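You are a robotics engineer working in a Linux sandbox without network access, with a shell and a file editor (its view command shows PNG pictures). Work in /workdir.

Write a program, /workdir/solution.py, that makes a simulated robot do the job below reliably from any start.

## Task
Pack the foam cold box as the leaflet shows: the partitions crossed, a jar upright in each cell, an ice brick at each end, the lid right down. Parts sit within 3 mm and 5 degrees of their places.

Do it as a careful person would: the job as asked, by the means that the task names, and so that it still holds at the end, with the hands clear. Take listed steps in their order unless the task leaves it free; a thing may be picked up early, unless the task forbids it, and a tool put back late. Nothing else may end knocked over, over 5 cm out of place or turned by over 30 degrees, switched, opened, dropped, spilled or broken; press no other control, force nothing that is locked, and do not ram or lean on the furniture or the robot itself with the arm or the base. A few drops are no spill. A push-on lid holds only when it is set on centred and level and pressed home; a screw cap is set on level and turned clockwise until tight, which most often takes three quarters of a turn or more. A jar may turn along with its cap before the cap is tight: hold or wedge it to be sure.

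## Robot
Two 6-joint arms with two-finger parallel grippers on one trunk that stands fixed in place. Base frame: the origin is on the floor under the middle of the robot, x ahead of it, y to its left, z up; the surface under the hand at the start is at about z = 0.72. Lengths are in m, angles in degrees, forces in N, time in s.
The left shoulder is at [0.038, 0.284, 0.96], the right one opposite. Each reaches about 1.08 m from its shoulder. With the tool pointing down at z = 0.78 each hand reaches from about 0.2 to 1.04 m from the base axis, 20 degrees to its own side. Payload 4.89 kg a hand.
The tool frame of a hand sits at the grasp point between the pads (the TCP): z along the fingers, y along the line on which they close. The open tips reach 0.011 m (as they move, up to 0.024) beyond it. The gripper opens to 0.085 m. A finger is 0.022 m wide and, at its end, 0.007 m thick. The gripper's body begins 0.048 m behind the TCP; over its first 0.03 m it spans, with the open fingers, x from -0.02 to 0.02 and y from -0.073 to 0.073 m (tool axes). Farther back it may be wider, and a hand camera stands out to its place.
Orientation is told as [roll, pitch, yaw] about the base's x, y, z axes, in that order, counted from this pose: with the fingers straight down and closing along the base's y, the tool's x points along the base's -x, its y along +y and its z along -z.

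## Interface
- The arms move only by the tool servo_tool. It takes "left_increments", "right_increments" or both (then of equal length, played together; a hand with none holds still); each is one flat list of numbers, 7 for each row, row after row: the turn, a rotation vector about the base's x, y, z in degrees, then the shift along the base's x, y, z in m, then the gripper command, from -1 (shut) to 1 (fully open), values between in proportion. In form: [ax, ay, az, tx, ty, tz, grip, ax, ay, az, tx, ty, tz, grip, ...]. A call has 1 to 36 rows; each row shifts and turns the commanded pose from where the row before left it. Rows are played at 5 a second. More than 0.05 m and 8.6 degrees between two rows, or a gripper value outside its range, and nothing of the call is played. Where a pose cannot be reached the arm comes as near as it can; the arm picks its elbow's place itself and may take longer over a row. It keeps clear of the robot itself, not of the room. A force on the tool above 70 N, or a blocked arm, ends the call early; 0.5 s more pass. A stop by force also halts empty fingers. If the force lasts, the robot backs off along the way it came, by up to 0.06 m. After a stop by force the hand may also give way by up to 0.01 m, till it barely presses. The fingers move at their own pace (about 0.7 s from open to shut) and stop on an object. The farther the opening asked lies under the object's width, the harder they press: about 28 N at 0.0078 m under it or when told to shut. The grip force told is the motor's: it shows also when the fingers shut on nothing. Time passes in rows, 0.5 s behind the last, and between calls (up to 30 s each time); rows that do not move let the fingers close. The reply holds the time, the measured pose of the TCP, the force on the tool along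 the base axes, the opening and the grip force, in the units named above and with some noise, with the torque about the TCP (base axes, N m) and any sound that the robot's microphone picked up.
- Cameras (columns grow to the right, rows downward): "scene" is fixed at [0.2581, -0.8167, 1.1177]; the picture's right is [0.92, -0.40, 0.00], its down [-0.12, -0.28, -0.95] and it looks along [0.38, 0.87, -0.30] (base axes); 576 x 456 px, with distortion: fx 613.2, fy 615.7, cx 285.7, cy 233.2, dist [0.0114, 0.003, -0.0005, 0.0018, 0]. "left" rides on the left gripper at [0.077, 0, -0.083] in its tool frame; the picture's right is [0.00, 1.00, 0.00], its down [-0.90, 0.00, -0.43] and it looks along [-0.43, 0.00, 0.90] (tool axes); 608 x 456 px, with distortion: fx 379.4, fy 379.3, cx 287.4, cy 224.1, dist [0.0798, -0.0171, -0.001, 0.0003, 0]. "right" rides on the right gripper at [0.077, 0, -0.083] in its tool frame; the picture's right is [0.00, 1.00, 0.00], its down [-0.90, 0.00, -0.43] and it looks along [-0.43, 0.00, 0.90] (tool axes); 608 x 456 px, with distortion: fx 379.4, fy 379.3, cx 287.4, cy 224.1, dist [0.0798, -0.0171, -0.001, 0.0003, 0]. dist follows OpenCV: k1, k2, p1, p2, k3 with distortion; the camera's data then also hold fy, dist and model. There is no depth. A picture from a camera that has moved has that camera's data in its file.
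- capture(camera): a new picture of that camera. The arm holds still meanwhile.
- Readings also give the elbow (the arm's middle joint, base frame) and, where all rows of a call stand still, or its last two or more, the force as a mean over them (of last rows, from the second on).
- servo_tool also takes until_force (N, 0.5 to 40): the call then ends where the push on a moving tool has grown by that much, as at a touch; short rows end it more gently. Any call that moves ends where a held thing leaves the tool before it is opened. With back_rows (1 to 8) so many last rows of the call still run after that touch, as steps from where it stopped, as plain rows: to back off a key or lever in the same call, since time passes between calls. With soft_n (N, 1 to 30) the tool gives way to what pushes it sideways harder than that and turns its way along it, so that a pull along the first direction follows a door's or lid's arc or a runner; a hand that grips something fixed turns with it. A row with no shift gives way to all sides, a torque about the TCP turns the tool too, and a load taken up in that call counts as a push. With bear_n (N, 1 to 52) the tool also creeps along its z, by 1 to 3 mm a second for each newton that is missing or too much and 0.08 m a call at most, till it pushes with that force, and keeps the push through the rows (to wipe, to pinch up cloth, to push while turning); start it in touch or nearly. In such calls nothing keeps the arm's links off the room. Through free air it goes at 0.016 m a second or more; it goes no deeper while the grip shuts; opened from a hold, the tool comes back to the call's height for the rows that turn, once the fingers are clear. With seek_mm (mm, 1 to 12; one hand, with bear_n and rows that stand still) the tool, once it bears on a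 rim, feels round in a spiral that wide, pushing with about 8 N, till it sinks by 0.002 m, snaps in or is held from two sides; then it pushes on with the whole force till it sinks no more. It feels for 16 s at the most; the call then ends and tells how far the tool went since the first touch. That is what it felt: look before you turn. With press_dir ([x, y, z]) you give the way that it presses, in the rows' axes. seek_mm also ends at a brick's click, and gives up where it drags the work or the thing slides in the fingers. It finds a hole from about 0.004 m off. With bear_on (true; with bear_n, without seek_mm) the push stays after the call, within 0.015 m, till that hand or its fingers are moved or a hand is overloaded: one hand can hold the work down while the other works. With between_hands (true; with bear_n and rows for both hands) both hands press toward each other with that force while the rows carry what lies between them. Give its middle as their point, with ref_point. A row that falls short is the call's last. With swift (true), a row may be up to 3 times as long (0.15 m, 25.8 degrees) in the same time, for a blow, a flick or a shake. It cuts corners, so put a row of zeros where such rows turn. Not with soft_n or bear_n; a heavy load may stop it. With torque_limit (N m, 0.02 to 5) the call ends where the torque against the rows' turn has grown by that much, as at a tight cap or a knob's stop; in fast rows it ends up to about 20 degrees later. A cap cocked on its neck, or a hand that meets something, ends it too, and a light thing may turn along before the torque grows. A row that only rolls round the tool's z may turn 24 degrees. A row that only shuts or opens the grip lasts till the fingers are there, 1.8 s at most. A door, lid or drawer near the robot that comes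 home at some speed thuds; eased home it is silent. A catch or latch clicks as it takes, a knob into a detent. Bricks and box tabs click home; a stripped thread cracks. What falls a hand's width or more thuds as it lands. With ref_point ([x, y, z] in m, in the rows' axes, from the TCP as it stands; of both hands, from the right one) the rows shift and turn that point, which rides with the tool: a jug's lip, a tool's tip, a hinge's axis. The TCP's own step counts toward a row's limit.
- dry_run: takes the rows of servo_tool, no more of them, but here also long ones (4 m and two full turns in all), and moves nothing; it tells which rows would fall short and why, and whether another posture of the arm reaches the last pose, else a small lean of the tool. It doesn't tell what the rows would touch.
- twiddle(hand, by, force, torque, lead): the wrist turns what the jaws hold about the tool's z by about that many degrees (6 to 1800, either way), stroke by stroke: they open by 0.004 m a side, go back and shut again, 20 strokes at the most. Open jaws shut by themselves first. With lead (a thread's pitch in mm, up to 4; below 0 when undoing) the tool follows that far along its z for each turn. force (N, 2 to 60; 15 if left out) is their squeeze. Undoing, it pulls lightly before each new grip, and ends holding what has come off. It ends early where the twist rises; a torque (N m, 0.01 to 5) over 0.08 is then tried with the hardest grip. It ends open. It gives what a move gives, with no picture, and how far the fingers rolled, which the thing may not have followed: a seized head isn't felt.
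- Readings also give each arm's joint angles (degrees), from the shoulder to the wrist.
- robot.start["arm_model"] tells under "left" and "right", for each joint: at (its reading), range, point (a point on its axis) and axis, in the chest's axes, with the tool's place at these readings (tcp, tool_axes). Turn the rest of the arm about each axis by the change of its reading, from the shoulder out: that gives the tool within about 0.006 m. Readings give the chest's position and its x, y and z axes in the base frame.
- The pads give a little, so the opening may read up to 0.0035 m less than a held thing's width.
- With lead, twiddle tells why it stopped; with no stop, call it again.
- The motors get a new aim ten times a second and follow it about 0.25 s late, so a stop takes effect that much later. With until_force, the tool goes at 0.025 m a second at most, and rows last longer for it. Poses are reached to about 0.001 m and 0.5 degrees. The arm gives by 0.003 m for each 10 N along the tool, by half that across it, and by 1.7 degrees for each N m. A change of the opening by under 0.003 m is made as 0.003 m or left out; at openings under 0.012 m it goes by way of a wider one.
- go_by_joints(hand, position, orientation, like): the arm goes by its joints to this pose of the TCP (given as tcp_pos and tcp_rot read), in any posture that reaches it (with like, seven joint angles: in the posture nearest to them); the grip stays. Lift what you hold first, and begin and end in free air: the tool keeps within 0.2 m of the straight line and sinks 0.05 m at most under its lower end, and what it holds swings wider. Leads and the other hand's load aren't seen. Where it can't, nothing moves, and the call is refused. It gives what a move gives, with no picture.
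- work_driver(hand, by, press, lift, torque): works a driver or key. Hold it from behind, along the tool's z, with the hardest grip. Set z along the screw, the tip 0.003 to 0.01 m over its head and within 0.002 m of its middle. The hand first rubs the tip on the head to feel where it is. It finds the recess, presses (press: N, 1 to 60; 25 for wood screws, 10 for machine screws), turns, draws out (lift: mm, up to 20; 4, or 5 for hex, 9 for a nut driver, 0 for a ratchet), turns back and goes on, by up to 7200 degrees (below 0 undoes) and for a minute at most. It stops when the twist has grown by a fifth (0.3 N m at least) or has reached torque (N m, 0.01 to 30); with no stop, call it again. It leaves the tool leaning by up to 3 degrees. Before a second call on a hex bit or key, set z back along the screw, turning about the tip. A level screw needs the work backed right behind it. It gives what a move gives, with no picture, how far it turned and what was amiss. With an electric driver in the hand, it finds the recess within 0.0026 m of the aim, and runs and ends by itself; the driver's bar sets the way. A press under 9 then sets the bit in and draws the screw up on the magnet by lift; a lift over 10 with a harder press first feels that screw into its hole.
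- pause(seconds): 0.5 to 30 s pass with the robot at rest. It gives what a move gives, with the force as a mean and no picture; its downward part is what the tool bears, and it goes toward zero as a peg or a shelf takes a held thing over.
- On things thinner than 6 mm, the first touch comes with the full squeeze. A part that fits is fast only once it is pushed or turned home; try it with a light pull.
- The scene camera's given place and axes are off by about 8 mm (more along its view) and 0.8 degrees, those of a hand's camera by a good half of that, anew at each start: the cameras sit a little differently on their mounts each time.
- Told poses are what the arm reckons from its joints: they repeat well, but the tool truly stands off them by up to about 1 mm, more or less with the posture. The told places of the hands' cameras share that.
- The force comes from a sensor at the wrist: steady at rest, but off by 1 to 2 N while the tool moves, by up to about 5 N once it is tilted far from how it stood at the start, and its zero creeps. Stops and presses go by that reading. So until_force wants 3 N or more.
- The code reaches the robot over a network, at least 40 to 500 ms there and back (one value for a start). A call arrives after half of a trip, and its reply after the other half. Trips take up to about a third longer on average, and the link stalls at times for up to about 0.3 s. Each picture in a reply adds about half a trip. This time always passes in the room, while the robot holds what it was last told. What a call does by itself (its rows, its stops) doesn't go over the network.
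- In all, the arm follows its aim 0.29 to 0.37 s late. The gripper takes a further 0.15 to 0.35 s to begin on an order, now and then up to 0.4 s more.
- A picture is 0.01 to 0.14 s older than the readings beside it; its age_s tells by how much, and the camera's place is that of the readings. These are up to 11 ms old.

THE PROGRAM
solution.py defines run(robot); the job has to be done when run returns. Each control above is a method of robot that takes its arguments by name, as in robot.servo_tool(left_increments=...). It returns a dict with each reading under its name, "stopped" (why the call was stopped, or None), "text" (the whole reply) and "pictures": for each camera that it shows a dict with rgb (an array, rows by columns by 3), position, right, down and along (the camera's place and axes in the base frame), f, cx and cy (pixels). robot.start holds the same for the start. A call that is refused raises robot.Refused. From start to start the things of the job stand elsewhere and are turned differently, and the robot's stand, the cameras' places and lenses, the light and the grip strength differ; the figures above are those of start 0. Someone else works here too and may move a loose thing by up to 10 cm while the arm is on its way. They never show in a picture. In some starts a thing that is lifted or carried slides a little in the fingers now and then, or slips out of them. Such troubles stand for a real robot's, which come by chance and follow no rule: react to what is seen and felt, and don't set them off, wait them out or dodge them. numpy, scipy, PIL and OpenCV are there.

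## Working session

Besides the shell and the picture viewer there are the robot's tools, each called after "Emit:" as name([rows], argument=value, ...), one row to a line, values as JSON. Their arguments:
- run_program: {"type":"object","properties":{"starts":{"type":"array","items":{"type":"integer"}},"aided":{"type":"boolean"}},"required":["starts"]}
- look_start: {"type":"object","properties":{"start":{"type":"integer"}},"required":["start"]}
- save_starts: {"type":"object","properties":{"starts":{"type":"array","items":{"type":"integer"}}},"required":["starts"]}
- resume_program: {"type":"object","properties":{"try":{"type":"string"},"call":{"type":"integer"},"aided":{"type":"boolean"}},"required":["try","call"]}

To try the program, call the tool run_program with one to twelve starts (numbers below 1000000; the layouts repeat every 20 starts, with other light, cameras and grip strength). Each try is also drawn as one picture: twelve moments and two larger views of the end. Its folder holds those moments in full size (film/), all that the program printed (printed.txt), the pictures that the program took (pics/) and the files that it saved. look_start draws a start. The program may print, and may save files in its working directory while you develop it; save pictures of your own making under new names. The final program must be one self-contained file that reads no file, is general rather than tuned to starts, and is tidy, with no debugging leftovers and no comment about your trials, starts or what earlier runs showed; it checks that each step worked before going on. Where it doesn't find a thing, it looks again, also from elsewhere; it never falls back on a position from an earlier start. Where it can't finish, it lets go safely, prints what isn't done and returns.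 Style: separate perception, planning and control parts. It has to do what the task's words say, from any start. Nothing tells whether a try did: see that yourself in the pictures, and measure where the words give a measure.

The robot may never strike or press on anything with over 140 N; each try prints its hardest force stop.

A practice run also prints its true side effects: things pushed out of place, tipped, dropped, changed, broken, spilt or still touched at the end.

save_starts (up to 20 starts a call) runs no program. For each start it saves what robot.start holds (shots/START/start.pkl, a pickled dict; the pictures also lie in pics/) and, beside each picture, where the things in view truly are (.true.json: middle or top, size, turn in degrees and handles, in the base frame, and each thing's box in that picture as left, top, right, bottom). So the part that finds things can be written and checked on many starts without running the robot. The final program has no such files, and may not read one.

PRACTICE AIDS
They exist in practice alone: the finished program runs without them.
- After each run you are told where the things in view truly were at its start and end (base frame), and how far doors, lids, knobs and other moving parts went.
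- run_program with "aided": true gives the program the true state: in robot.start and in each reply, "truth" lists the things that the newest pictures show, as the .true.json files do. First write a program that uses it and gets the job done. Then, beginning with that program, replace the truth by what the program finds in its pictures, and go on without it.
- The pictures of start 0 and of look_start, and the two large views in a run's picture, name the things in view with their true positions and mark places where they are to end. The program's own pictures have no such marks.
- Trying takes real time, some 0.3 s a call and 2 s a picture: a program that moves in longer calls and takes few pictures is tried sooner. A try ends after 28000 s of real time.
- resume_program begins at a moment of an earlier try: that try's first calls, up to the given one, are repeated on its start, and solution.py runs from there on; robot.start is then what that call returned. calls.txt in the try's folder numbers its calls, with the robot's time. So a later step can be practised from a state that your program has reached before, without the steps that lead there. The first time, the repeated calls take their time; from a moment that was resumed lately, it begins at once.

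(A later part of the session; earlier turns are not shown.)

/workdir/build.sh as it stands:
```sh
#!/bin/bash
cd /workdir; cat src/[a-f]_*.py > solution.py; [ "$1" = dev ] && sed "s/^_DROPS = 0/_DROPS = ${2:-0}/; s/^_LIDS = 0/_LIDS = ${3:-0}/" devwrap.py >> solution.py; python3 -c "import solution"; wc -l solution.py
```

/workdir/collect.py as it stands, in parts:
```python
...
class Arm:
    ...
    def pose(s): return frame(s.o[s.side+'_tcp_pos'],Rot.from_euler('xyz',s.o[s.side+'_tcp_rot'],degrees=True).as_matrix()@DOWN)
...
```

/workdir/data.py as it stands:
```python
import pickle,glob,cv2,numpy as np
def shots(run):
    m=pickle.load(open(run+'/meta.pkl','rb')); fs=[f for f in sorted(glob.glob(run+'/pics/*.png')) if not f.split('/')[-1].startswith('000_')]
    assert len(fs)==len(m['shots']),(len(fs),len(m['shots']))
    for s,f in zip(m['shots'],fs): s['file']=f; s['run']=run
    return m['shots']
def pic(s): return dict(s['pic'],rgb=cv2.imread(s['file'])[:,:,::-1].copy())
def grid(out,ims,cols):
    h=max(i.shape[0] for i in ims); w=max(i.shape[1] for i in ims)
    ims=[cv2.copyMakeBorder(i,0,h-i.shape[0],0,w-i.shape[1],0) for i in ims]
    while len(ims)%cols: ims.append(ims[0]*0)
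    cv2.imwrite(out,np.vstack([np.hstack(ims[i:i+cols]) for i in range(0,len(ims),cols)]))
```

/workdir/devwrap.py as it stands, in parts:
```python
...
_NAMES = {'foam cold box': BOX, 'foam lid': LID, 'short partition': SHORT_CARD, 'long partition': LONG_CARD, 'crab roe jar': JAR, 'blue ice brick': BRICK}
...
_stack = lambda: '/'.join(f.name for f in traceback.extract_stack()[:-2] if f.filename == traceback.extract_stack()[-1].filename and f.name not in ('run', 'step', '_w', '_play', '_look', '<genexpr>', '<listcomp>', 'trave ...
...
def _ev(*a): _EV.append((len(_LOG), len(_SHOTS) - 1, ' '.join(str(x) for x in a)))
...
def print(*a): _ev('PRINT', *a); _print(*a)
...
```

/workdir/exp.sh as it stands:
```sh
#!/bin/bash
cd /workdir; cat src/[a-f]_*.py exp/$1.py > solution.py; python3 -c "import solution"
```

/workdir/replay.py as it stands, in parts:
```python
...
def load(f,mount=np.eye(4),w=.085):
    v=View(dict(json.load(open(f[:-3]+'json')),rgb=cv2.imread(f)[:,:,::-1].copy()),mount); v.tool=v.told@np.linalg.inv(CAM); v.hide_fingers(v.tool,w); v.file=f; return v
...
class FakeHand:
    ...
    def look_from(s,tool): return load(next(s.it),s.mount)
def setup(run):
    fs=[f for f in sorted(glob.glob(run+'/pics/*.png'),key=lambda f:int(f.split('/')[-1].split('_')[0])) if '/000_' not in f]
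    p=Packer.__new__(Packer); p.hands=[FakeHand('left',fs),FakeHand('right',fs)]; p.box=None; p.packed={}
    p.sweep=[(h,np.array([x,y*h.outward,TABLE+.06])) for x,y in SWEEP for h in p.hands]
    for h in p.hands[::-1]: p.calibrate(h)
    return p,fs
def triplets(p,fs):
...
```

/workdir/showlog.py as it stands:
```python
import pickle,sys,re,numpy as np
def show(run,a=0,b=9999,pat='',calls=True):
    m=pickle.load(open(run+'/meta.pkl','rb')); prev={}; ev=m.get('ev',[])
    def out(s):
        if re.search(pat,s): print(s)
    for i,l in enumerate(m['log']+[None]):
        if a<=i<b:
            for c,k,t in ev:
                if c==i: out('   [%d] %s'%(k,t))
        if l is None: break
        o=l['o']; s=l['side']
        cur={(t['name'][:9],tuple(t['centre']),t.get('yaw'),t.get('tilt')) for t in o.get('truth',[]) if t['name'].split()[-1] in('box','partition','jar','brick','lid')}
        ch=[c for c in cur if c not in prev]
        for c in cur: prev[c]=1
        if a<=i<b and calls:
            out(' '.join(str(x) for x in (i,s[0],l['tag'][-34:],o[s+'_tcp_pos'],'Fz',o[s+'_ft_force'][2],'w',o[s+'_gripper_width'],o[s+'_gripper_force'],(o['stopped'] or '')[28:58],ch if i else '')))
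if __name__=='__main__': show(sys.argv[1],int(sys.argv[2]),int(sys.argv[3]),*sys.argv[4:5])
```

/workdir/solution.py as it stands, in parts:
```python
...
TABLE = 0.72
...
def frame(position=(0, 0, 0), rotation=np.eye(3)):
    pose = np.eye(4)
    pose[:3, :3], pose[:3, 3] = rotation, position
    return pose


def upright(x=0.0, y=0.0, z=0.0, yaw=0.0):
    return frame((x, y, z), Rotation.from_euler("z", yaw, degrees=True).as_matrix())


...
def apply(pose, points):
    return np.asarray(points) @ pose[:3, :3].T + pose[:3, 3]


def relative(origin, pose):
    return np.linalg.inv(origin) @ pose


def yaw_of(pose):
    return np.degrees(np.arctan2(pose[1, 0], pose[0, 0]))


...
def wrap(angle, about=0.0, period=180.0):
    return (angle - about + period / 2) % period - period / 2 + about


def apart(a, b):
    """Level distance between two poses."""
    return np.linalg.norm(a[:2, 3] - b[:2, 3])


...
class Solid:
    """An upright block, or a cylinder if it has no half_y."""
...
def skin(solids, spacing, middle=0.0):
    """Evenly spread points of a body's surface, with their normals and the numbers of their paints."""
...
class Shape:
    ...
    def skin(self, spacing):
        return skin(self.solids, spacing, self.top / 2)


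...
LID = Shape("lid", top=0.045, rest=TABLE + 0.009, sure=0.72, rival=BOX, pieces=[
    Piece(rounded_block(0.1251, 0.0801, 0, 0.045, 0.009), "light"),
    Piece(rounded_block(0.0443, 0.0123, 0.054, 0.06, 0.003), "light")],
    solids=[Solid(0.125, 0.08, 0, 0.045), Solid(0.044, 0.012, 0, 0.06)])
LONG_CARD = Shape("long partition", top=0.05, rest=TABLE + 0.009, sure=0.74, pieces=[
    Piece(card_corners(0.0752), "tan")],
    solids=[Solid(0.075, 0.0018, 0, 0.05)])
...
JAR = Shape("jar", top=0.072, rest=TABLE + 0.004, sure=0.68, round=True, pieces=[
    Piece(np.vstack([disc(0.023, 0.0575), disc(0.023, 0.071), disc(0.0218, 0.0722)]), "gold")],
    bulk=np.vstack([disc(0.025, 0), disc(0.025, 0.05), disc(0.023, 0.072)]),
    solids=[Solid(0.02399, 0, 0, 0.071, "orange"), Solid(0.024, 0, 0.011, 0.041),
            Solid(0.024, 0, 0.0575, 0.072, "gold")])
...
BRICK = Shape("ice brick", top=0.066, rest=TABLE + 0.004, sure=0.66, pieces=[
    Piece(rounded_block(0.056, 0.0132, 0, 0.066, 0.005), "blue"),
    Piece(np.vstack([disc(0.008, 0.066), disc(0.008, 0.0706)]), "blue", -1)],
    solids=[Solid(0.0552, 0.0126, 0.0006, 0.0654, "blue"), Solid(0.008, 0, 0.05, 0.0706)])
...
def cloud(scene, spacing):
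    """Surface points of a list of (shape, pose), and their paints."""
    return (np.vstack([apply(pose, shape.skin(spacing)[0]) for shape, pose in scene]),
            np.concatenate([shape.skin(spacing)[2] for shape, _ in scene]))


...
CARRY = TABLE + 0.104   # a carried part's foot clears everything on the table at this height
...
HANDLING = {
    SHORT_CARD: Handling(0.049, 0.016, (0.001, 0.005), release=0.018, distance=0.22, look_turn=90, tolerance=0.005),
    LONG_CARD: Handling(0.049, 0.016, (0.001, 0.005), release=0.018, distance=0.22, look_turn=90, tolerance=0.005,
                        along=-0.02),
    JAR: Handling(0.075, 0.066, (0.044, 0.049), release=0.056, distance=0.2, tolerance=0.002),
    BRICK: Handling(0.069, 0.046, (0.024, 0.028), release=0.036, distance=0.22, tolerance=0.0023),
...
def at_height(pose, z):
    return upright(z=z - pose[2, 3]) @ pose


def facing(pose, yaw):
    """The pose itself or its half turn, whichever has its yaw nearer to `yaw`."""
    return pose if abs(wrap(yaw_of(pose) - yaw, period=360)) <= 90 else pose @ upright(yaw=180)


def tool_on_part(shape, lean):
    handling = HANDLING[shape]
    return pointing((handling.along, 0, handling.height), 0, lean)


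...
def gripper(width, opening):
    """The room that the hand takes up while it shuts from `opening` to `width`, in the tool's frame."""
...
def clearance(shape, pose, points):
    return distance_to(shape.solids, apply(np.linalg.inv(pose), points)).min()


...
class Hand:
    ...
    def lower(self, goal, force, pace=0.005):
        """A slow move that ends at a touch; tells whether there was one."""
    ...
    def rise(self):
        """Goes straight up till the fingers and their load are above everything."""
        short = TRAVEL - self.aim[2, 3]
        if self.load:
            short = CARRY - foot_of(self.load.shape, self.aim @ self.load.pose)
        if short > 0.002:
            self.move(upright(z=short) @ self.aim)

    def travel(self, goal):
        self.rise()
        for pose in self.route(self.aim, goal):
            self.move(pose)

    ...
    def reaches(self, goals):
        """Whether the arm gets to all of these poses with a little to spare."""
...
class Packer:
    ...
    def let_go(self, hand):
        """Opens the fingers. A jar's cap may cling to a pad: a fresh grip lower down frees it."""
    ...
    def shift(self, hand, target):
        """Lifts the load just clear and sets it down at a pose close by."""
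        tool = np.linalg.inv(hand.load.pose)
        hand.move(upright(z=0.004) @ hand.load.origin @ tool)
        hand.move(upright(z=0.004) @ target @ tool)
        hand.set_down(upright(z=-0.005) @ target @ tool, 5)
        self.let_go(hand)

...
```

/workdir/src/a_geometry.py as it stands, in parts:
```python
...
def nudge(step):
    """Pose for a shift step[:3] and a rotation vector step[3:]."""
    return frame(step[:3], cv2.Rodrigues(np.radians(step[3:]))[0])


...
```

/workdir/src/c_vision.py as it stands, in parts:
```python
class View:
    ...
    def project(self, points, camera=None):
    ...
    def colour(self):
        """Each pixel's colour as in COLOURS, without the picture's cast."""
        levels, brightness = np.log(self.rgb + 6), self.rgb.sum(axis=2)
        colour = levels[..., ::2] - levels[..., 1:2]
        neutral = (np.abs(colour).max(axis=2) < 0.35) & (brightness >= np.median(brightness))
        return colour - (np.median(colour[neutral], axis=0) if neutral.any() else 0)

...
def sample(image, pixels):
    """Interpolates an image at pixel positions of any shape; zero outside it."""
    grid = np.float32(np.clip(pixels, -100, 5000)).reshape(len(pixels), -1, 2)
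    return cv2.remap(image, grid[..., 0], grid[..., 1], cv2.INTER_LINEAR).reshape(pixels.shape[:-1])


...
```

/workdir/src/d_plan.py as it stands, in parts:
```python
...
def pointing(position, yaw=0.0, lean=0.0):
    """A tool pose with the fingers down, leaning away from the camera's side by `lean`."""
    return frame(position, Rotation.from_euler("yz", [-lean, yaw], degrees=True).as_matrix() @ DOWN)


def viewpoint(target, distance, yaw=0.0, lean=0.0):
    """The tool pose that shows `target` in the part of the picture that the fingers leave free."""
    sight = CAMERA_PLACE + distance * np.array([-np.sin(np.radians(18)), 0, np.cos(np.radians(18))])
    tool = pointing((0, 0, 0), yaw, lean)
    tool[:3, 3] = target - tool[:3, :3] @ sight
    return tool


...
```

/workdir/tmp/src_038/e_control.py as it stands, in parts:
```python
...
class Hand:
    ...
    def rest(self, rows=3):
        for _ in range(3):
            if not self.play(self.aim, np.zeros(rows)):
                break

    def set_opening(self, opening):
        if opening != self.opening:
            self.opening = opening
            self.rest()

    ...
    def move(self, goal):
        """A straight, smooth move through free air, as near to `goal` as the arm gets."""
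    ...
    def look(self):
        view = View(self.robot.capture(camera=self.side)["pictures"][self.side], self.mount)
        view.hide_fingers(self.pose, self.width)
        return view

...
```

```bash
cd /workdir && python3 - <<'EOF'
import pickle
m=pickle.load(open('runs/040_start119/meta.pkl','rb'))
for t in m['shots'][0]['truth']:
    if t['name'] in('jar tray','partition rack','red tape gun'): print(t)
EOF
cat >> devwrap.py <<'EOF'
_MOVES = 0
_grasp, _moved, _rng = Packer.grasp, Counter(), np.random.default_rng()
def _true(name):
    return [(upright(t['centre'][0], t['centre'][1], t['centre'][2] - t['size'][2] / 2, t['yaw'] + (90 if 'brick' in name else 0)), t) for t in _KNOWN.get(name, []) if t['tilt'] < 3]
_KNOWN = {}
def _learn():
    for T in [s['truth'] for s in _SHOTS]:
        for name in {t['name'] for t in T}: _KNOWN[name] = [t for t in T if t['name'] == name]
def _mover(s, hand, shape, pose):
    _learn(); name = {v: k for k, v in _NAMES.items()}
    if shape is LONG_CARD:
        src = facing(_true('foam lid')[0][0], 15); gap = clearance(LID, src, apply(pose, shape.skin(.004)[0])); want = _rng.uniform(.005, .016)
        dst = frame(-pose[:3, 1] * np.sign(relative(pose, src)[1, 3]) * (gap - want)) @ src; shape = LID
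    else:
        src = min((p for p, _ in _true(name[shape])), key=lambda p: apart(p, pose)); src = upright(*src[:3, 3]) if shape.round else facing(src, 15)
        others = [(sh, p) for n, sh in _NAMES.items() for p, _ in _true(n) if apart(p, src) > .01]
        pts = cloud(others, .004)[0]
        for p, t in _true('red tape gun'): pts = np.vstack([pts, apply(p, skin([Solid(t['size'][0] / 2, t['size'][1] / 2, 0, .058)], .006)[0])])
        base, bt = _true('partition rack' if shape is LID else 'jar tray')[0]; half = np.array(bt['size'][:2]) / 2; best = None
        for _ in range(400):
            a, d = _rng.uniform(0, 6.28), _rng.uniform(.02, .1)
            dst = upright(d * np.cos(a), d * np.sin(a)) @ src @ upright(yaw=_rng.uniform(-80, 80) if shape.round else _rng.uniform(-30, 30))
            out = (np.abs(apply(relative(base, dst), shape.skin(.004)[0])[:, :2]) - half).max(axis=1)
            if shape is LID:
                if (np.abs(relative(base, dst)[:2, 3]) - half).max() > -.015: continue
            elif out.min() > .002: dst = at_height(dst, TABLE)
            elif out.max() > -.008: continue
            gap = clearance(shape, dst, pts); H = HANDLING[shape]
            if gap > .002 and clearance(gripper(H.widths[0], H.release), dst @ tool_on_part(shape, 0), pts) > .001 and (shape is LID or gap < .01 or _rng.random() < .05):
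                best = dst; break
        if best is None: return
    tool = tool_on_part(shape, 0)
    if not hand.reaches([at_height(src, CARRY) @ tool, at_height(dst, CARRY) @ tool]): return
    _ev('PRINT Setback-mover', shape.name, (1000 * (dst - src)[:3, 3]).round(), round(wrap(yaw_of(dst) - yaw_of(src))), 'gap %.3f' % (want if 'want' in dir() else gap))
    _grasp(s, hand, shape, src, 0)
    if shape is LID: s.shift(hand, dst)
    else:
        tool = np.linalg.inv(hand.load.pose); hand.travel(at_height(dst, CARRY) @ tool); hand.lower(upright(z=-.005) @ dst @ tool, 5); s.let_go(hand)
    hand.rise()
def _w(s, hand, shape, pose, lean):
    _moved[shape] += 1; tag = _stack()
    if _MOVES and 'move_lid' not in tag:
        if (shape is LONG_CARD and _moved[shape] == 1) or (shape is JAR and _moved[shape] in (1, 3)) or (shape is BRICK and _moved[shape] == 1) or (shape is LID and 'close_box' in tag and not _moved['lid']):
            _moved['lid'] += shape is LID; _mover(s, hand, shape, pose)
    return _grasp(s, hand, shape, pose, lean)
Packer.grasp = _w
EOF
sed -i 's|_LIDS = ${3:-0}/"|_LIDS = ${3:-0}/; s/^_MOVES = 0/_MOVES = ${4:-0}/"|' build.sh; ./build.sh dev 0 0 1; grep -n '^_MOVES' solution.py
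```

```text
{'name': 'partition rack', 'centre': [0.7, 0.291, 0.732], 'size': [0.28, 0.3, 0.025], 'yaw': -99.0, 'tilt': 0, 'foot_top_z': [0.72, 0.745]}
2058 solution.py
2013:_MOVES = 1
```

Emit:
run_program(starts=[119,0,2,7,12,14], aided=true)

```text
start 119: the program ran to its end; ended at 836 s after 462 calls; force stops 0; side effects: none; picture: runs/041_start119/film.png
truly, at the start (base frame, m): foam cold box middle [0.686, -0.044, 0.755], turned -111.0 degrees; short partition middle [0.582, 0.309, 0.754], turned -99.0 degrees; long partition middle [0.633, 0.302, 0.754], turned -99.0 degrees; crab roe jar middle [0.674, -0.26, 0.76], turned -93.0 degrees; crab roe jar middle [0.67, -0.344, 0.76], turned -93.0 degrees; crab roe jar middle [0.592, -0.256, 0.76], turned -93.0 degrees; crab roe jar middle [0.588, -0.34, 0.76], turned -93.0 degrees; blue ice brick middle [0.784, -0.268, 0.759], turned -93.0 degrees; blue ice brick middle [0.78, -0.348, 0.759], turned -93.0 degrees; foam lid middle [0.757, 0.283, 0.759], turned -99.0 degrees; jar tray middle [0.697, -0.304, 0.727], turned -93.0 degrees; partition rack middle [0.7, 0.291, 0.732], turned -99.0 degrees; red tape gun middle [0.704, -0.486, 0.749], turned 2.0 degrees; new waybill label middle [0.645, -0.615, 0.795], turned -90.0 degrees; label feeder middle [0.671, -0.615, 0.757], turned -90.0 degrees
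truly, at the end (base frame, m): foam cold box middle [0.686, -0.044, 0.755], turned -111.0 degrees; foam lid middle [0.686, -0.043, 0.812], turned -111.0 degrees; new waybill label middle [0.645, -0.615, 0.795], turned -90.0 degrees; red tape gun middle [0.704, -0.486, 0.749], turned 2.0 degrees; label feeder middle [0.671, -0.615, 0.757], turned -90.0 degrees; jar tray middle [0.697, -0.304, 0.727], turned -93.0 degrees; partition rack middle [0.7, 0.291, 0.732], turned -99.0 degrees
Setback: the lid is no longer where it was.
Setback: the fingers met something on the way to the long partition.
Setback: the jar is no longer where it was.
Setback: the jar slipped out of the fingers.
Setback: the jar is no longer where it was.
Setback: the ice brick is no longer where it was.
Setback: the lid is no longer where it was.
Done: the box is packed and the lid is right down.

start 0: the program ran to its end; ended at 831 s after 436 calls; force stops 0; side effects: none; picture: runs/041_start0/film.png
truly, at the start (base frame, m): foam cold box middle [0.659, -0.045, 0.755], turned -90.0 degrees; short partition middle [0.528, 0.301, 0.754], turned -93.0 degrees; long partition middle [0.58, 0.298, 0.754], turned -93.0 degrees; crab roe jar middle [0.607, -0.247, 0.76], turned -85.0 degrees; crab roe jar middle [0.614, -0.331, 0.76], turned -85.0 degrees; crab roe jar middle [0.525, -0.254, 0.76], turned -85.0 degrees; crab roe jar middle [0.532, -0.338, 0.76], turned -85.0 degrees; blue ice brick middle [0.717, -0.24, 0.759], turned -85.0 degrees; blue ice brick middle [0.723, -0.32, 0.759], turned -85.0 degrees; foam lid middle [0.706, 0.29, 0.759], turned -93.0 degrees; jar tray middle [0.635, -0.287, 0.727], turned -85.0 degrees; red tape gun middle [0.654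, -0.486, 0.749], turned 2.0 degrees; new waybill label middle [0.595, -0.615, 0.795], turned -90.0 degrees; partition rack middle [0.648, 0.293, 0.732], turned -93.0 degrees; label feeder middle [0.621, -0.615, 0.757], turned -90.0 degrees
truly, at the end (base frame, m): foam cold box middle [0.66, -0.045, 0.755], turned -90.0 degrees; foam lid middle [0.661, -0.046, 0.812], turned -90.0 degrees; new waybill label middle [0.595, -0.615, 0.795], turned -90.0 degrees; red tape gun middle [0.654, -0.486, 0.749], turned 2.0 degrees; label feeder middle [0.621, -0.615, 0.757], turned -90.0 degrees; jar tray middle [0.635, -0.287, 0.727], turned -85.0 degrees; partition rack middle [0.648, 0.293, 0.732], turned -93.0 degrees
Setback: the fingers met something on the way to the long partition.
Setback: the jar is no longer where it was.
Setback: the jar is no longer where it was.
Setback: the ice brick slipped out of the fingers.
Setback: the ice brick slipped out of the fingers.
Setback: the lid is no longer where it was.
Done: the box is packed and the lid is right down.

start 2: the program ran to its end; ended at 798 s after 437 calls; force stops 0; side effects: none; picture: runs/041_start2/film.png
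truly, at the start (base frame, m): foam cold box middle [0.742, -0.091, 0.755], turned -91.0 degrees; short partition middle [0.629, 0.255, 0.754], turned -91.0 degrees; long partition middle [0.681, 0.253, 0.754], turned -91.0 degrees; crab roe jar middle [0.725, -0.301, 0.76], turned -84.0 degrees; crab roe jar middle [0.733, -0.385, 0.76], turned -84.0 degrees; crab roe jar middle [0.643, -0.309, 0.76], turned -84.0 degrees; crab roe jar middle [0.652, -0.393, 0.76], turned -84.0 degrees; blue ice brick middle [0.834, -0.292, 0.759], turned -84.0 degrees; blue ice brick middle [0.842, -0.371, 0.759], turned -84.0 degrees; foam lid middle [0.807, 0.251, 0.759], turned -91.0 degrees; partition rack middle [0.749, 0.252, 0.732], turned -91.0 degrees; jar tray middle [0.754, -0.34, 0.727], turned -84.0 degrees; new waybill label middle [0.695, -0.665, 0.795], turned -90.0 degrees; red tape gun middle [0.754, -0.536, 0.749], turned 2.0 degrees
truly, at the end (base frame, m): foam cold box middle [0.742, -0.091, 0.755], turned -90.0 degrees; foam lid middle [0.741, -0.091, 0.812], turned -90.0 degrees; new waybill label middle [0.695, -0.665, 0.795], turned -90.0 degrees
Setback: the fingers met something on the way to the long partition.
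Setback: the jar is no longer where it was.
Setback: the jar is no longer where it was.
Setback: the ice brick is no longer where it was.
Setback: the lid is no longer where it was.
Done: the box is packed and the lid is right down.

start 7: the program ran to its end; ended at 958 s after 437 calls; force stops 0; side effects: none; picture: runs/041_start7/film.png
truly, at the start (base frame, m): foam cold box middle [0.72, 0.003, 0.755], turned -81.0 degrees; short partition middle [0.622, 0.342, 0.754], turned -92.0 degrees; long partition middle [0.674, 0.34, 0.754], turned -92.0 degrees; crab roe jar middle [0.731, -0.215, 0.76], turned -90.0 degrees; crab roe jar middle [0.731, -0.299, 0.76], turned -90.0 degrees; crab roe jar middle [0.649, -0.215, 0.76], turned -90.0 degrees; crab roe jar middle [0.649, -0.299, 0.76], turned -90.0 degrees; blue ice brick middle [0.841, -0.218, 0.759], turned -90.0 degrees; blue ice brick middle [0.841, -0.298, 0.759], turned -90.0 degrees; foam lid middle [0.8, 0.335, 0.759], turned -92.0 degrees; new waybill label middle [0.695, -0.565, 0.795], turned -90.0 degrees; label feeder middle [0.721, -0.565, 0.757], turned -90.0 degrees; red tape gun middle [0.753, -0.436, 0.749], turned 2.0 degrees; jar tray middle [0.756, -0.258, 0.727], turned -90.0 degrees; partition rack middle [0.742, 0.338, 0.732], turned -92.0 degrees
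truly, at the end (base frame, m): foam cold box middle [0.72, 0.002, 0.755], turned -81.0 degrees; foam lid middle [0.72, 0.001, 0.812], turned -81.0 degrees; new waybill label middle [0.695, -0.565, 0.795], turned -90.0 degrees; label feeder middle [0.721, -0.565, 0.757], turned -90.0 degrees; partition rack middle [0.742, 0.338, 0.732], turned -92.0 degrees; red tape gun middle [0.753, -0.436, 0.749], turned 2.0 degrees
Setback: the fingers met something on the way to the long partition.
Setback: the jar is no longer where it was.
Setback: the jar is no longer where it was.
Setback: the ice brick is no longer where it was.
Setback: the lid is no longer where it was.
Done: the box is packed and the lid is right down.

start 12: the program ran to its end; ended at 924 s after 452 calls; force stops 0; side effects: none; picture: runs/041_start12/film.png
truly, at the start (base frame, m): foam cold box middle [0.691, -0.043, 0.755], turned -90.0 degrees; short partition middle [0.615, 0.297, 0.754], turned -88.0 degrees; long partition middle [0.667, 0.299, 0.754], turned -88.0 degrees; crab roe jar middle [0.693, -0.245, 0.76], turned -96.0 degrees; crab roe jar middle [0.685, -0.329, 0.76], turned -96.0 degrees; crab roe jar middle [0.612, -0.237, 0.76], turned -96.0 degrees; crab roe jar middle [0.603, -0.32, 0.76], turned -96.0 degrees; blue ice brick middle [0.803, -0.258, 0.759], turned -96.0 degrees; blue ice brick middle [0.794, -0.338, 0.759], turned -96.0 degrees; foam lid middle [0.793, 0.305, 0.759], turned -88.0 degrees; jar tray middle [0.714, -0.289, 0.727], turned -96.0 degrees; red tape gun middle [0.704, -0.486, 0.749], turned 2.0 degrees; new waybill label middle [0.645, -0.615, 0.795], turned -90.0 degrees; label feeder middle [0.671, -0.615, 0.757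], turned -90.0 degrees; partition rack middle [0.735, 0.302, 0.732], turned -88.0 degrees
truly, at the end (base frame, m): foam cold box middle [0.693, -0.045, 0.755], turned -89.0 degrees; foam lid middle [0.693, -0.045, 0.812], turned -89.0 degrees; new waybill label middle [0.645, -0.615, 0.795], turned -90.0 degrees; red tape gun middle [0.704, -0.486, 0.749], turned 2.0 degrees; label feeder middle [0.671, -0.615, 0.757], turned -90.0 degrees; jar tray middle [0.714, -0.289, 0.727], turned -96.0 degrees; partition rack middle [0.736, 0.302, 0.732], turned -88.0 degrees
Setback: the fingers met something on the way to the long partition.
Setback: the jar is no longer where it was.
Setback: the jar is no longer where it was.
Setback: the ice brick is no longer where it was.
Setback: the lid is no longer where it was.
Done: the box is packed and the lid is right down.

start 14: the program ran to its end; ended at 925 s after 433 calls; force stops 0; side effects: none; picture: runs/041_start14/film.png
truly, at the start (base frame, m): foam cold box middle [0.662, -0.053, 0.755], turned -90.0 degrees; short partition middle [0.563, 0.3, 0.754], turned -95.0 degrees; long partition middle [0.615, 0.295, 0.754], turned -95.0 degrees; crab roe jar middle [0.682, -0.249, 0.76], turned -93.0 degrees; crab roe jar middle [0.677, -0.333, 0.76], turned -93.0 degrees; crab roe jar middle [0.6, -0.244, 0.76], turned -93.0 degrees; crab roe jar middle [0.595, -0.328, 0.76], turned -93.0 degrees; blue ice brick middle [0.792, -0.257, 0.759], turned -93.0 degrees; blue ice brick middle [0.787, -0.337, 0.759], turned -93.0 degrees; foam lid middle [0.74, 0.283, 0.759], turned -95.0 degrees; red tape gun middle [0.703, -0.486, 0.749], turned 2.0 degrees; jar tray middle [0.705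, -0.292, 0.727], turned -93.0 degrees; new waybill label middle [0.645, -0.615, 0.795], turned -90.0 degrees; label feeder middle [0.671, -0.615, 0.757], turned -90.0 degrees; partition rack middle [0.683, 0.289, 0.732], turned -95.0 degrees
truly, at the end (base frame, m): foam cold box middle [0.663, -0.053, 0.755], turned -90.0 degrees; foam lid middle [0.663, -0.053, 0.812], turned -90.0 degrees; new waybill label middle [0.645, -0.615, 0.795], turned -90.0 degrees; partition rack middle [0.665, 0.285, 0.732], turned -93.0 degrees; red tape gun middle [0.703, -0.486, 0.749], turned 2.0 degrees; label feeder middle [0.671, -0.615, 0.757], turned -90.0 degrees; jar tray middle [0.705, -0.292, 0.727], turned -93.0 degrees
Setback: the fingers met something on the way to the long partition.
Setback: the jar is no longer where it was.
Setback: the jar is no longer where it was.
Setback: the ice brick is no longer where it was.
Setback: the lid is no longer where it was.
Done: the box is packed and the lid is right down.
```

```bash
cd /workdir && cp -r src tmp/src_041 && python3 summ.py 041; for r in runs/041*; do echo $r; python3 showlog.py $r 0 9999 '^   .*(mover |pickup|handover)' | cut -c1-100 | tr '\n' ';' | sed 's/PRINT Setback-mover//g; s/  */ /g'; echo; done; python3 - <<'EOF'
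import pickle,numpy as np,glob
for r in sorted(glob.glob('runs/041*')):
  m=pickle.load(open(r+'/meta.pkl','rb')); last=None
  for i,l in enumerate(m['log']):
    for t in l['o']['truth']:
        if t['name']=='partition rack':
            c=np.array(t['centre'])
            if last is not None and np.linalg.norm(c-last)>.0015: print(r[5:],i,l['tag'][-60:],c,l['o']['left_tcp_pos'],l['o']['left_ft_force'],[(x['centre'],x['tilt']) for x in l['o']['truth'] if x['name']=='foam lid'])
            last=c
EOF
```

```text
041_start0 s0.0 l1.0 c1.4 c0.8 c1.2 c1.8 b2.1 b1.1 | reseats 0 clings 0 ['25 0.8418']
041_start119 s0.0 l0.0 c0.9 c1.4 c0.5 c0.5 b0.7 b0.7 | reseats 0 clings 1 ['8 0.7849', '25 0.8426']
041_start12 s1.0 l0.0 c0.9 c1.0 c1.8 c1.6 b2.6 b0.7 | reseats 1 clings 0 ['8 0.7851', '25 0.8425']
041_start14 s0.0 l1.0 c1.2 c0.8 c0.3 c0.8 b0.5 b0.5 | reseats 0 clings 0 ['25 0.8425']
041_start2 s0.0 l0.0 c1.4 c0.8 c0.3 c0.8 b0.5 b1.1 | reseats 0 clings 0 ['25 0.8419']
041_start7 s1.0 l1.0 c1.3 c1.0 c1.0 c0.6 b1.3 b0.4 | reseats 0 clings 0 ['8 0.7852', '25 0.843']
runs/041_start0
 [22] lid [-37. 2. 0.] 0 gap 0.009; [40] jar [-25. -41. 0.] -62 gap 0.006; [55] jar [ 52. -32. 0.] -4 gap 0.010; [84] ice brick [-54. -24. 0.] 6 gap 0.036; [108] lid [-29. 88. 0.] -9 gap 0.160;
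runs/041_start119
 [22] lid [-35. 5. 0.] 0 gap 0.009; [44] jar [ 23. -41. 0.] 45 gap 0.003; [57] jar [-82. -51. -4.] 44 gap 0.036; [95] ice brick [-39. 12. 0.] 17 gap 0.057; [116] lid [ 28. -18. 0.] -22 gap 0.054;
runs/041_start12
 [21] lid [-32. -2. 0.] 0 gap 0.011; [39] jar [ 84. -49. 0.] 71 gap 0.002; [54] jar [-21. 12. 0.] 58 gap 0.013; [88] ice brick [-51. -10. 0.] -24 gap 0.018; [109] lid [ 39. -34. 0.] -5 gap 0.067;
runs/041_start14
 [22] lid [-31. 3. 0.] 0 gap 0.014; [40] jar [ -4. -29. 0.] 79 gap 0.007; [55] jar [ -7. -27. 0.] -76 gap 0.010; [84] ice brick [-35. 9. 0.] 9 gap 0.058; [105] lid [-64. -34. 0.] 12 gap 0.046;
runs/041_start2
 [21] lid [-37. 0. 0.] 0 gap 0.009; [39] jar [ 13. -29. 0.] 52 gap 0.007; [54] jar [59. 18. 0.] -41 gap 0.050; [83] ice brick [-88. -45. 0.] -17 gap 0.004; [105] lid [-38. 65. 0.] -6 gap 0.149;
runs/041_start7
 [21] lid [-38. 1. 0.] 0 gap 0.006; [39] jar [25. -9. 0.] 13 gap 0.006; [54] jar [-47. 79. -4.] 20 gap 0.034; [85] ice brick [ -1. -23. 0.] -28 gap 0.007; [106] lid [ 2. 70. 0.] -17 gap 0.133;
041_start14 250 close_box/take/_mover/shift/move/play [0.673 0.285 0.732] [0.6669, 0.251, 0.8036] [3.3, 0.7, -0.1] [([0.667, 0.251, 0.763], 1)]
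041_start14 251 close_box/take/_mover/shift/move/play [0.67  0.284 0.732] [0.6661, 0.2511, 0.8031] [2.6, 0.5, -0.1] [([0.666, 0.251, 0.763], 0)]
041_start14 253 close_box/take/_mover/shift/let_go/set_opening/rest/play [0.667 0.285 0.732] [0.6664, 0.2511, 0.8001] [2.5, 1.2, 0.3] [([0.673, 0.247, 0.76], 0)]
041_start14 254 close_box/take/_mover/rise/move/play [0.665 0.285 0.732] [0.666, 0.2506, 0.8804] [-0.4, 0.7, -0.5] [([0.682, 0.246, 0.759], 0)]
```

```bash
cd /workdir && python3 - <<'EOF'
import pickle
m=pickle.load(open('runs/040_start119/meta.pkl','rb'))
print([(i,l['n']) for i,l in enumerate(m['log']) if l['tag'].startswith('take/rise')][:2])
print([t for t in m['shots'][16]['truth'] if 'partition' in t['name']])
EOF
cat > exp/e16.py <<'EOF'
def run(robot):
    L=Hand(robot,'left'); L.opening=0; real=robot.servo_tool; last={}
    class W:
        Refused=robot.Refused
        def servo_tool(s,**k): last['o']=real(**k); return last['o']
        def capture(s,**k): last['c']=robot.capture(**k); return last['c']
    L.robot=W()
    def show(tag):
        L.look(); o=last['c']; t=[t for t in o['truth'] if t['name']=='short partition'][0]
        print(tag,L.pose[:3,3].round(4),last.get('o',{}).get('left_ft_force'),L.width,L.grip_force,(last.get('o',{}).get('stopped') or '')[:70],t['centre'],t['tilt'],t['yaw'],t['size']); return t
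    show('start')
    L.move(upright(-.06,-.25,-.06)@L.aim@nudge((0,0,0,25,0,0))); L.set_opening(.03); L.rest(6); L.rise()
    L.look_from(viewpoint(L.aim[:3,3]*(1,1,0)+(0,0,.72),.3)); t=show('dropped')
    yaw=t['yaw'] if t['size'][0]>t['size'][1] else t['yaw']+90
    tool=pointing((*t['centre'][:2],.72+.02),wrap(yaw)); L.opening=.058
    L.move(upright(z=.03)@tool); show('over'); L.lower(upright(z=-.006)@tool,4); show('touch')
    L.move(upright(z=.0015)@L.aim); L.set_opening(.047); show('47'); L.move(upright(z=.03)@L.aim); show('lift'); L.set_opening(0); show('shut'); L.rest(10)
    L.move(upright(z=.1)@L.aim@nudge((0,0,0,0,40,0))); show('tilt')
EOF
./exp.sh e16
```

```text
[(24, 44), (39, 66)]
[{'name': 'short partition', 'centre': [0.582, 0.309, 0.754], 'size': [0.118, 0.003, 0.05], 'yaw': -99.0, 'tilt': 0, 'foot_top_z': [0.729, 0.779]}, {'name': 'long partition', 'centre': [0.633, 0.302, 0.754], 'size': [0.15, 0.003, 0.05], 'yaw': -99.0, 'tilt': 0, 'foot_top_z': [0.729, 0.779]}, {'name': 'partition rack', 'centre': [0.7, 0.291, 0.732], 'size': [0.28, 0.3, 0.025], 'yaw': -99.0, 'tilt': 0, 'foot_top_z': [0.72, 0.745]}]
```

Emit:
resume_program(try="040_start119", call=44, aided=true)

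```text
start 119: the program ran to its end; ended at 132 s after 22 calls; force stops 0; side effects: cold cross is still touched; picture: runs/042_start119/film.png
truly, at the start (base frame, m): foam cold box middle [0.686, -0.044, 0.755], turned -111.0 degrees; short partition middle [0.582, 0.309, 0.754], turned -99.0 degrees; long partition middle [0.633, 0.302, 0.754], turned -99.0 degrees; crab roe jar middle [0.674, -0.26, 0.76], turned -93.0 degrees; crab roe jar middle [0.67, -0.344, 0.76], turned -93.0 degrees; crab roe jar middle [0.592, -0.256, 0.76], turned -93.0 degrees; crab roe jar middle [0.588, -0.34, 0.76], turned -93.0 degrees; blue ice brick middle [0.784, -0.268, 0.759], turned -93.0 degrees; blue ice brick middle [0.78, -0.348, 0.759], turned -93.0 degrees; foam lid middle [0.757, 0.283, 0.759], turned -99.0 degrees; jar tray middle [0.697, -0.304, 0.727], turned -93.0 degrees; partition rack middle [0.7, 0.291, 0.732], turned -99.0 degrees; red tape gun middle [0.704, -0.486, 0.749], turned 2.0 degrees; new waybill label middle [0.645, -0.615, 0.795], turned -90.0 degrees; label feeder middle [0.671, -0.615, 0.757], turned -90.0 degrees
truly, at the end (base frame, m): foam cold box middle [0.686, -0.044, 0.755], turned -111.0 degrees; short partition middle [0.563, 0.048, 0.855], turned -95.0 degrees; long partition middle [0.633, 0.302, 0.754], turned -99.0 degrees; crab roe jar middle [0.674, -0.26, 0.76], turned -93.0 degrees; crab roe jar middle [0.67, -0.344, 0.76], turned -93.0 degrees; crab roe jar middle [0.592, -0.256, 0.76], turned -93.0 degrees; crab roe jar middle [0.588, -0.34, 0.76], turned -93.0 degrees; blue ice brick middle [0.784, -0.268, 0.759], turned -93.0 degrees; blue ice brick middle [0.78, -0.348, 0.759], turned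 -93.0 degrees; foam lid middle [0.757, 0.283, 0.759], turned -99.0 degrees; partition rack middle [0.7, 0.291, 0.732], turned -99.0 degrees; new waybill label middle [0.645, -0.615, 0.795], turned -90.0 degrees; jar tray middle [0.697, -0.304, 0.727], turned -93.0 degrees; red tape gun middle [0.704, -0.486, 0.749], turned 2.0 degrees; label feeder middle [0.671, -0.615, 0.757], turned -90.0 degrees
start [0.5816 0.3096 0.8743] None 0.0029 23.5  [0.581, 0.309, 0.85] 0 -99.0 [0.118, 0.003, 0.05]
dropped [0.5062 0.0595 0.9225] [0.2, 0.4, -0.2] 0.0852 0.0  [0.564, 0.06, 0.721] 90 -95.0 [0.118, 0.003, 0.05]
over [0.5636 0.0593 0.7702] [-0.4, 0.1, 0.8] 0.0583 0.1  [0.564, 0.06, 0.721] 90 -95.0 [0.118, 0.003, 0.05]
touch [0.5641 0.0593 0.7395] [0.2, -0.2, 1.4] 0.0583 0.2 stopped in row 8 (left hand): the force on the tool changed by as much [0.564, 0.06, 0.721] 90 -95.0 [0.118, 0.003, 0.05]
47 [0.5641 0.0593 0.7413] [0.1, 0.7, 0.6] 0.0499 16.9  [0.564, 0.06, 0.722] 90 -95.0 [0.118, 0.003, 0.05]
lift [0.5641 0.0593 0.7709] [0.1, 0.4, 0.0] 0.0499 16.5  [0.564, 0.06, 0.751] 90 -95.0 [0.118, 0.003, 0.05]
shut [0.5641 0.0594 0.7707] [-0.1, 0.2, -0.2] 0.0499 27.5  [0.564, 0.06, 0.751] 90 -95.0 [0.118, 0.003, 0.05]
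tilt [0.564  0.0597 0.871 ] [-2.3, 0.2, 0.3] 0.0499 27.3  [0.563, 0.048, 0.855] 90 -95.0 [0.118, 0.003, 0.05]
```

```bash
cd /workdir && cat > t50.py <<'EOF'
from replay import *
from multiprocessing import Pool
def job(run):
    p,fs=setup(run); out=[]
    for n,(i,views) in enumerate(triplets(p,fs)):
        if n==2:
            for v,box in views:
                pts=np.array([(x,0,z) for x in (-.05,-.04,-.03,.03,.04,.05) for z in (.045,.052,.058)]); px=v.project(apply(box,pts))[:,None]
                out.append([np.median(sample(np.float32(im),px)) for im in (v.colour[...,0],v.colour[...,1],v.rgb.sum(2))])
            break
    return run[5:],np.round(out,2).tolist()
for r in Pool(2).map(job,sorted(glob.glob('runs/03[89]*'))): print(*r)
EOF
OMP_NUM_THREADS=1 python3 t50.py | python3 -c "
import sys,re
for l in sys.stdin: print(re.sub(r'(\.\d\d)\d+',r'\1',l),end='')"
python3 - <<'EOF'
from replay import *
fs=sorted(glob.glob('runs/042_start119/pics/*.png')); print(fs)
ims=[cv2.imread(f) for f in fs[:6]]; grid('tmp/o.png',ims,3)
v=load('runs/039_start119/pics/041_left.png')
for x in (.40,.42,.44,.46,.48,.5): print(x,v.project(np.array([x,.1,.72])))
EOF
```

```text
038_start100 [[0.20, -0.36, 128.55], [0.21, -0.37, 125.91], [0.21, -0.37, 138.41]]
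038_start101 [[0.20, -0.34, 151.19], [0.21, -0.37, 141.27], [0.21, -0.36, 163.08]]
038_start102 [[0.23, -0.38, 141.67], [0.23, -0.37, 161.52], [0.23, -0.38, 144.46]]
038_start103 [[0.20, -0.31, 137.86], [0.23, -0.36, 167.21], [0.23, -0.36, 157.78]]
038_start104 [[0.20, -0.34, 151.02], [0.20, -0.36, 171.69], [0.21, -0.36, 182.52]]
038_start105 [[0.02, -0.00, 346.83], [0.02, -0.00, 490.54], [0.02, -0.00, 508.26]]
038_start106 [[0.23, -0.37, 91.79], [0.23, -0.37, 114.87], [0.23, -0.37, 126.62]]
038_start107 [[0.23, -0.33, 134.22], [0.23, -0.34, 138.10], [0.23, -0.37, 138.63]]
038_start108 [[0.23, -0.37, 137.38], [0.23, -0.37, 144.33], [0.23, -0.37, 140.05]]
038_start109 [[0.20, -0.36, 137.67], [0.21, -0.37, 144.97], [0.21, -0.37, 162.08]]
038_start110 [[0.20, -0.34, 114.62], [0.21, -0.37, 150.53], [0.23, -0.36, 147.86]]
038_start111 [[0.23, -0.41, 115.87], [0.23, -0.40, 115.75], [0.23, -0.41, 127.31]]
039_start112 [[0.20, -0.33, 159.42], [0.21, -0.34, 209.69], [0.23, -0.36, 179.78]]
039_start113 [[0.23, -0.38, 154.72], [0.25, -0.38, 173.97], [0.25, -0.38, 174.86]]
039_start114 [[0.23, -0.36, 105.72], [0.21, -0.37, 140.99], [0.23, -0.37, 137.08]]
039_start115 [[0.20, -0.34, 149.55], [0.20, -0.34, 168.13], [0.21, -0.37, 163.08]]
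039_start116 [[0.21, -0.34, 136.58], [0.21, -0.37, 142.74], [0.21, -0.37, 170.10]]
039_start117 [[0.23, -0.38, 108.79], [0.23, -0.38, 124.72], [0.23, -0.38, 120.45]]
039_start118 [[0.25, -0.40, 80.19], [0.23, -0.40, 102.02], [0.23, -0.40, 111.84]]
039_start119 [[0.02, -0.01, 365.20], [0.01, -0.00, 496.36], [0.02, -0.00, 530.85]]
039_start126 [[0.18, -0.30, 156.83], [0.20, -0.33, 190.36], [0.21, -0.34, 196.13]]
039_start140 [[0.20, -0.34, 158.55], [0.20, -0.34, 175.47], [0.21, -0.36, 169.13]]
039_start161 [[0.30, -0.46, 168.00], [0.27, -0.43, 169.58], [0.28, -0.46, 156.36]]
039_start182 [[0.20, -0.34, 115.55], [0.20, -0.37, 136.00], [0.21, -0.37, 121.20]]
['runs/042_start119/pics/059_left.png', 'runs/042_start119/pics/067_left.png', 'runs/042_start119/pics/068_left.png', 'runs/042_start119/pics/070_left.png', 'runs/042_start119/pics/073_left.png', 'runs/042_start119/pics/076_left.png', 'runs/042_start119/pics/078_left.png', 'runs/042_start119/pics/080_left.png', 'runs/042_start119/pics/084_left.png']
0.4 [  69.67993081 -100.27450118]
0.42 [ 75.75167417 -71.91450959]
0.44 [ 81.49458708 -45.10809968]
0.46 [ 86.91883952 -19.75121263]
0.48 [92.03821048  4.26033106]
0.5 [96.86857288 27.02765274]
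```

View /workdir/tmp/o.png

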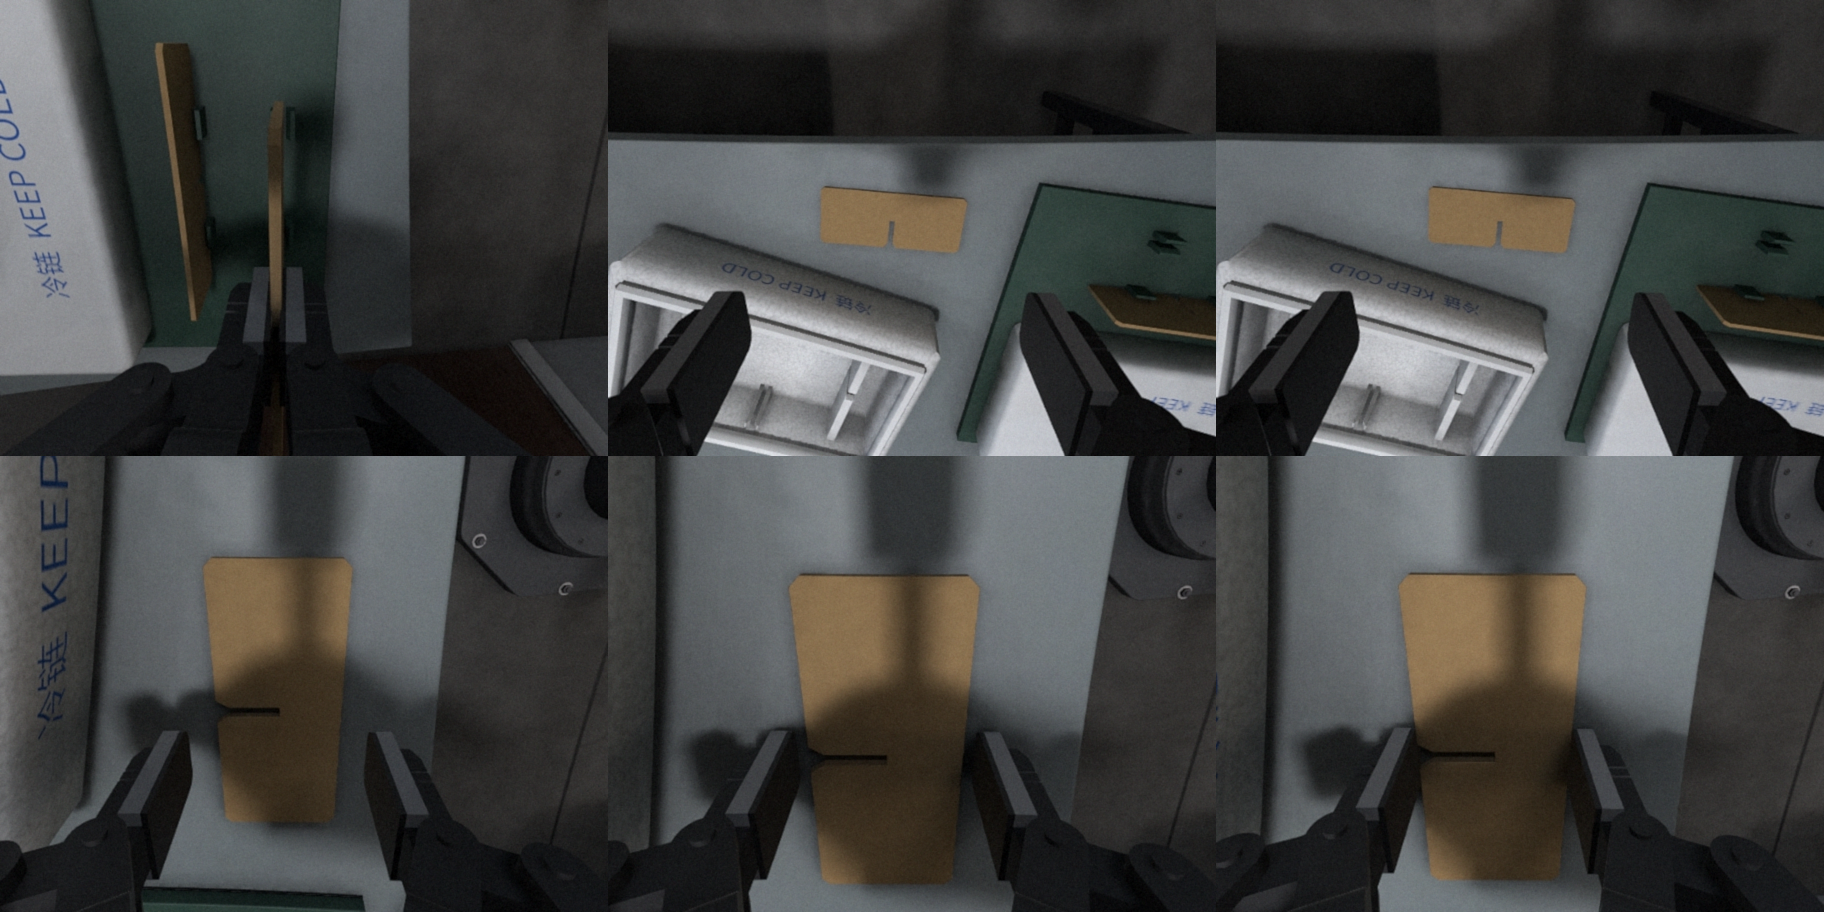

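```bash
cd /workdir && cat build.sh && ./build.sh && wc -l solution.py src/*.py && diff -r src tmp/src_041 && echo same
```

```text
#!/bin/bash
cd /workdir; cat src/[a-f]_*.py > solution.py; [ "$1" = dev ] && sed "s/^_DROPS = 0/_DROPS = ${2:-0}/; s/^_LIDS = 0/_LIDS = ${3:-0}/; s/^_MOVES = 0/_MOVES = ${4:-0}/" devwrap.py >> solution.py; python3 -c "import solution"; wc -l solution.py
1902 solution.py
  1902 solution.py
    91 src/a_geometry.py
   162 src/b_shapes.py
   547 src/c_vision.py
   253 src/d_plan.py
   193 src/e_control.py
   656 src/f_job.py
  3804 total
same
```

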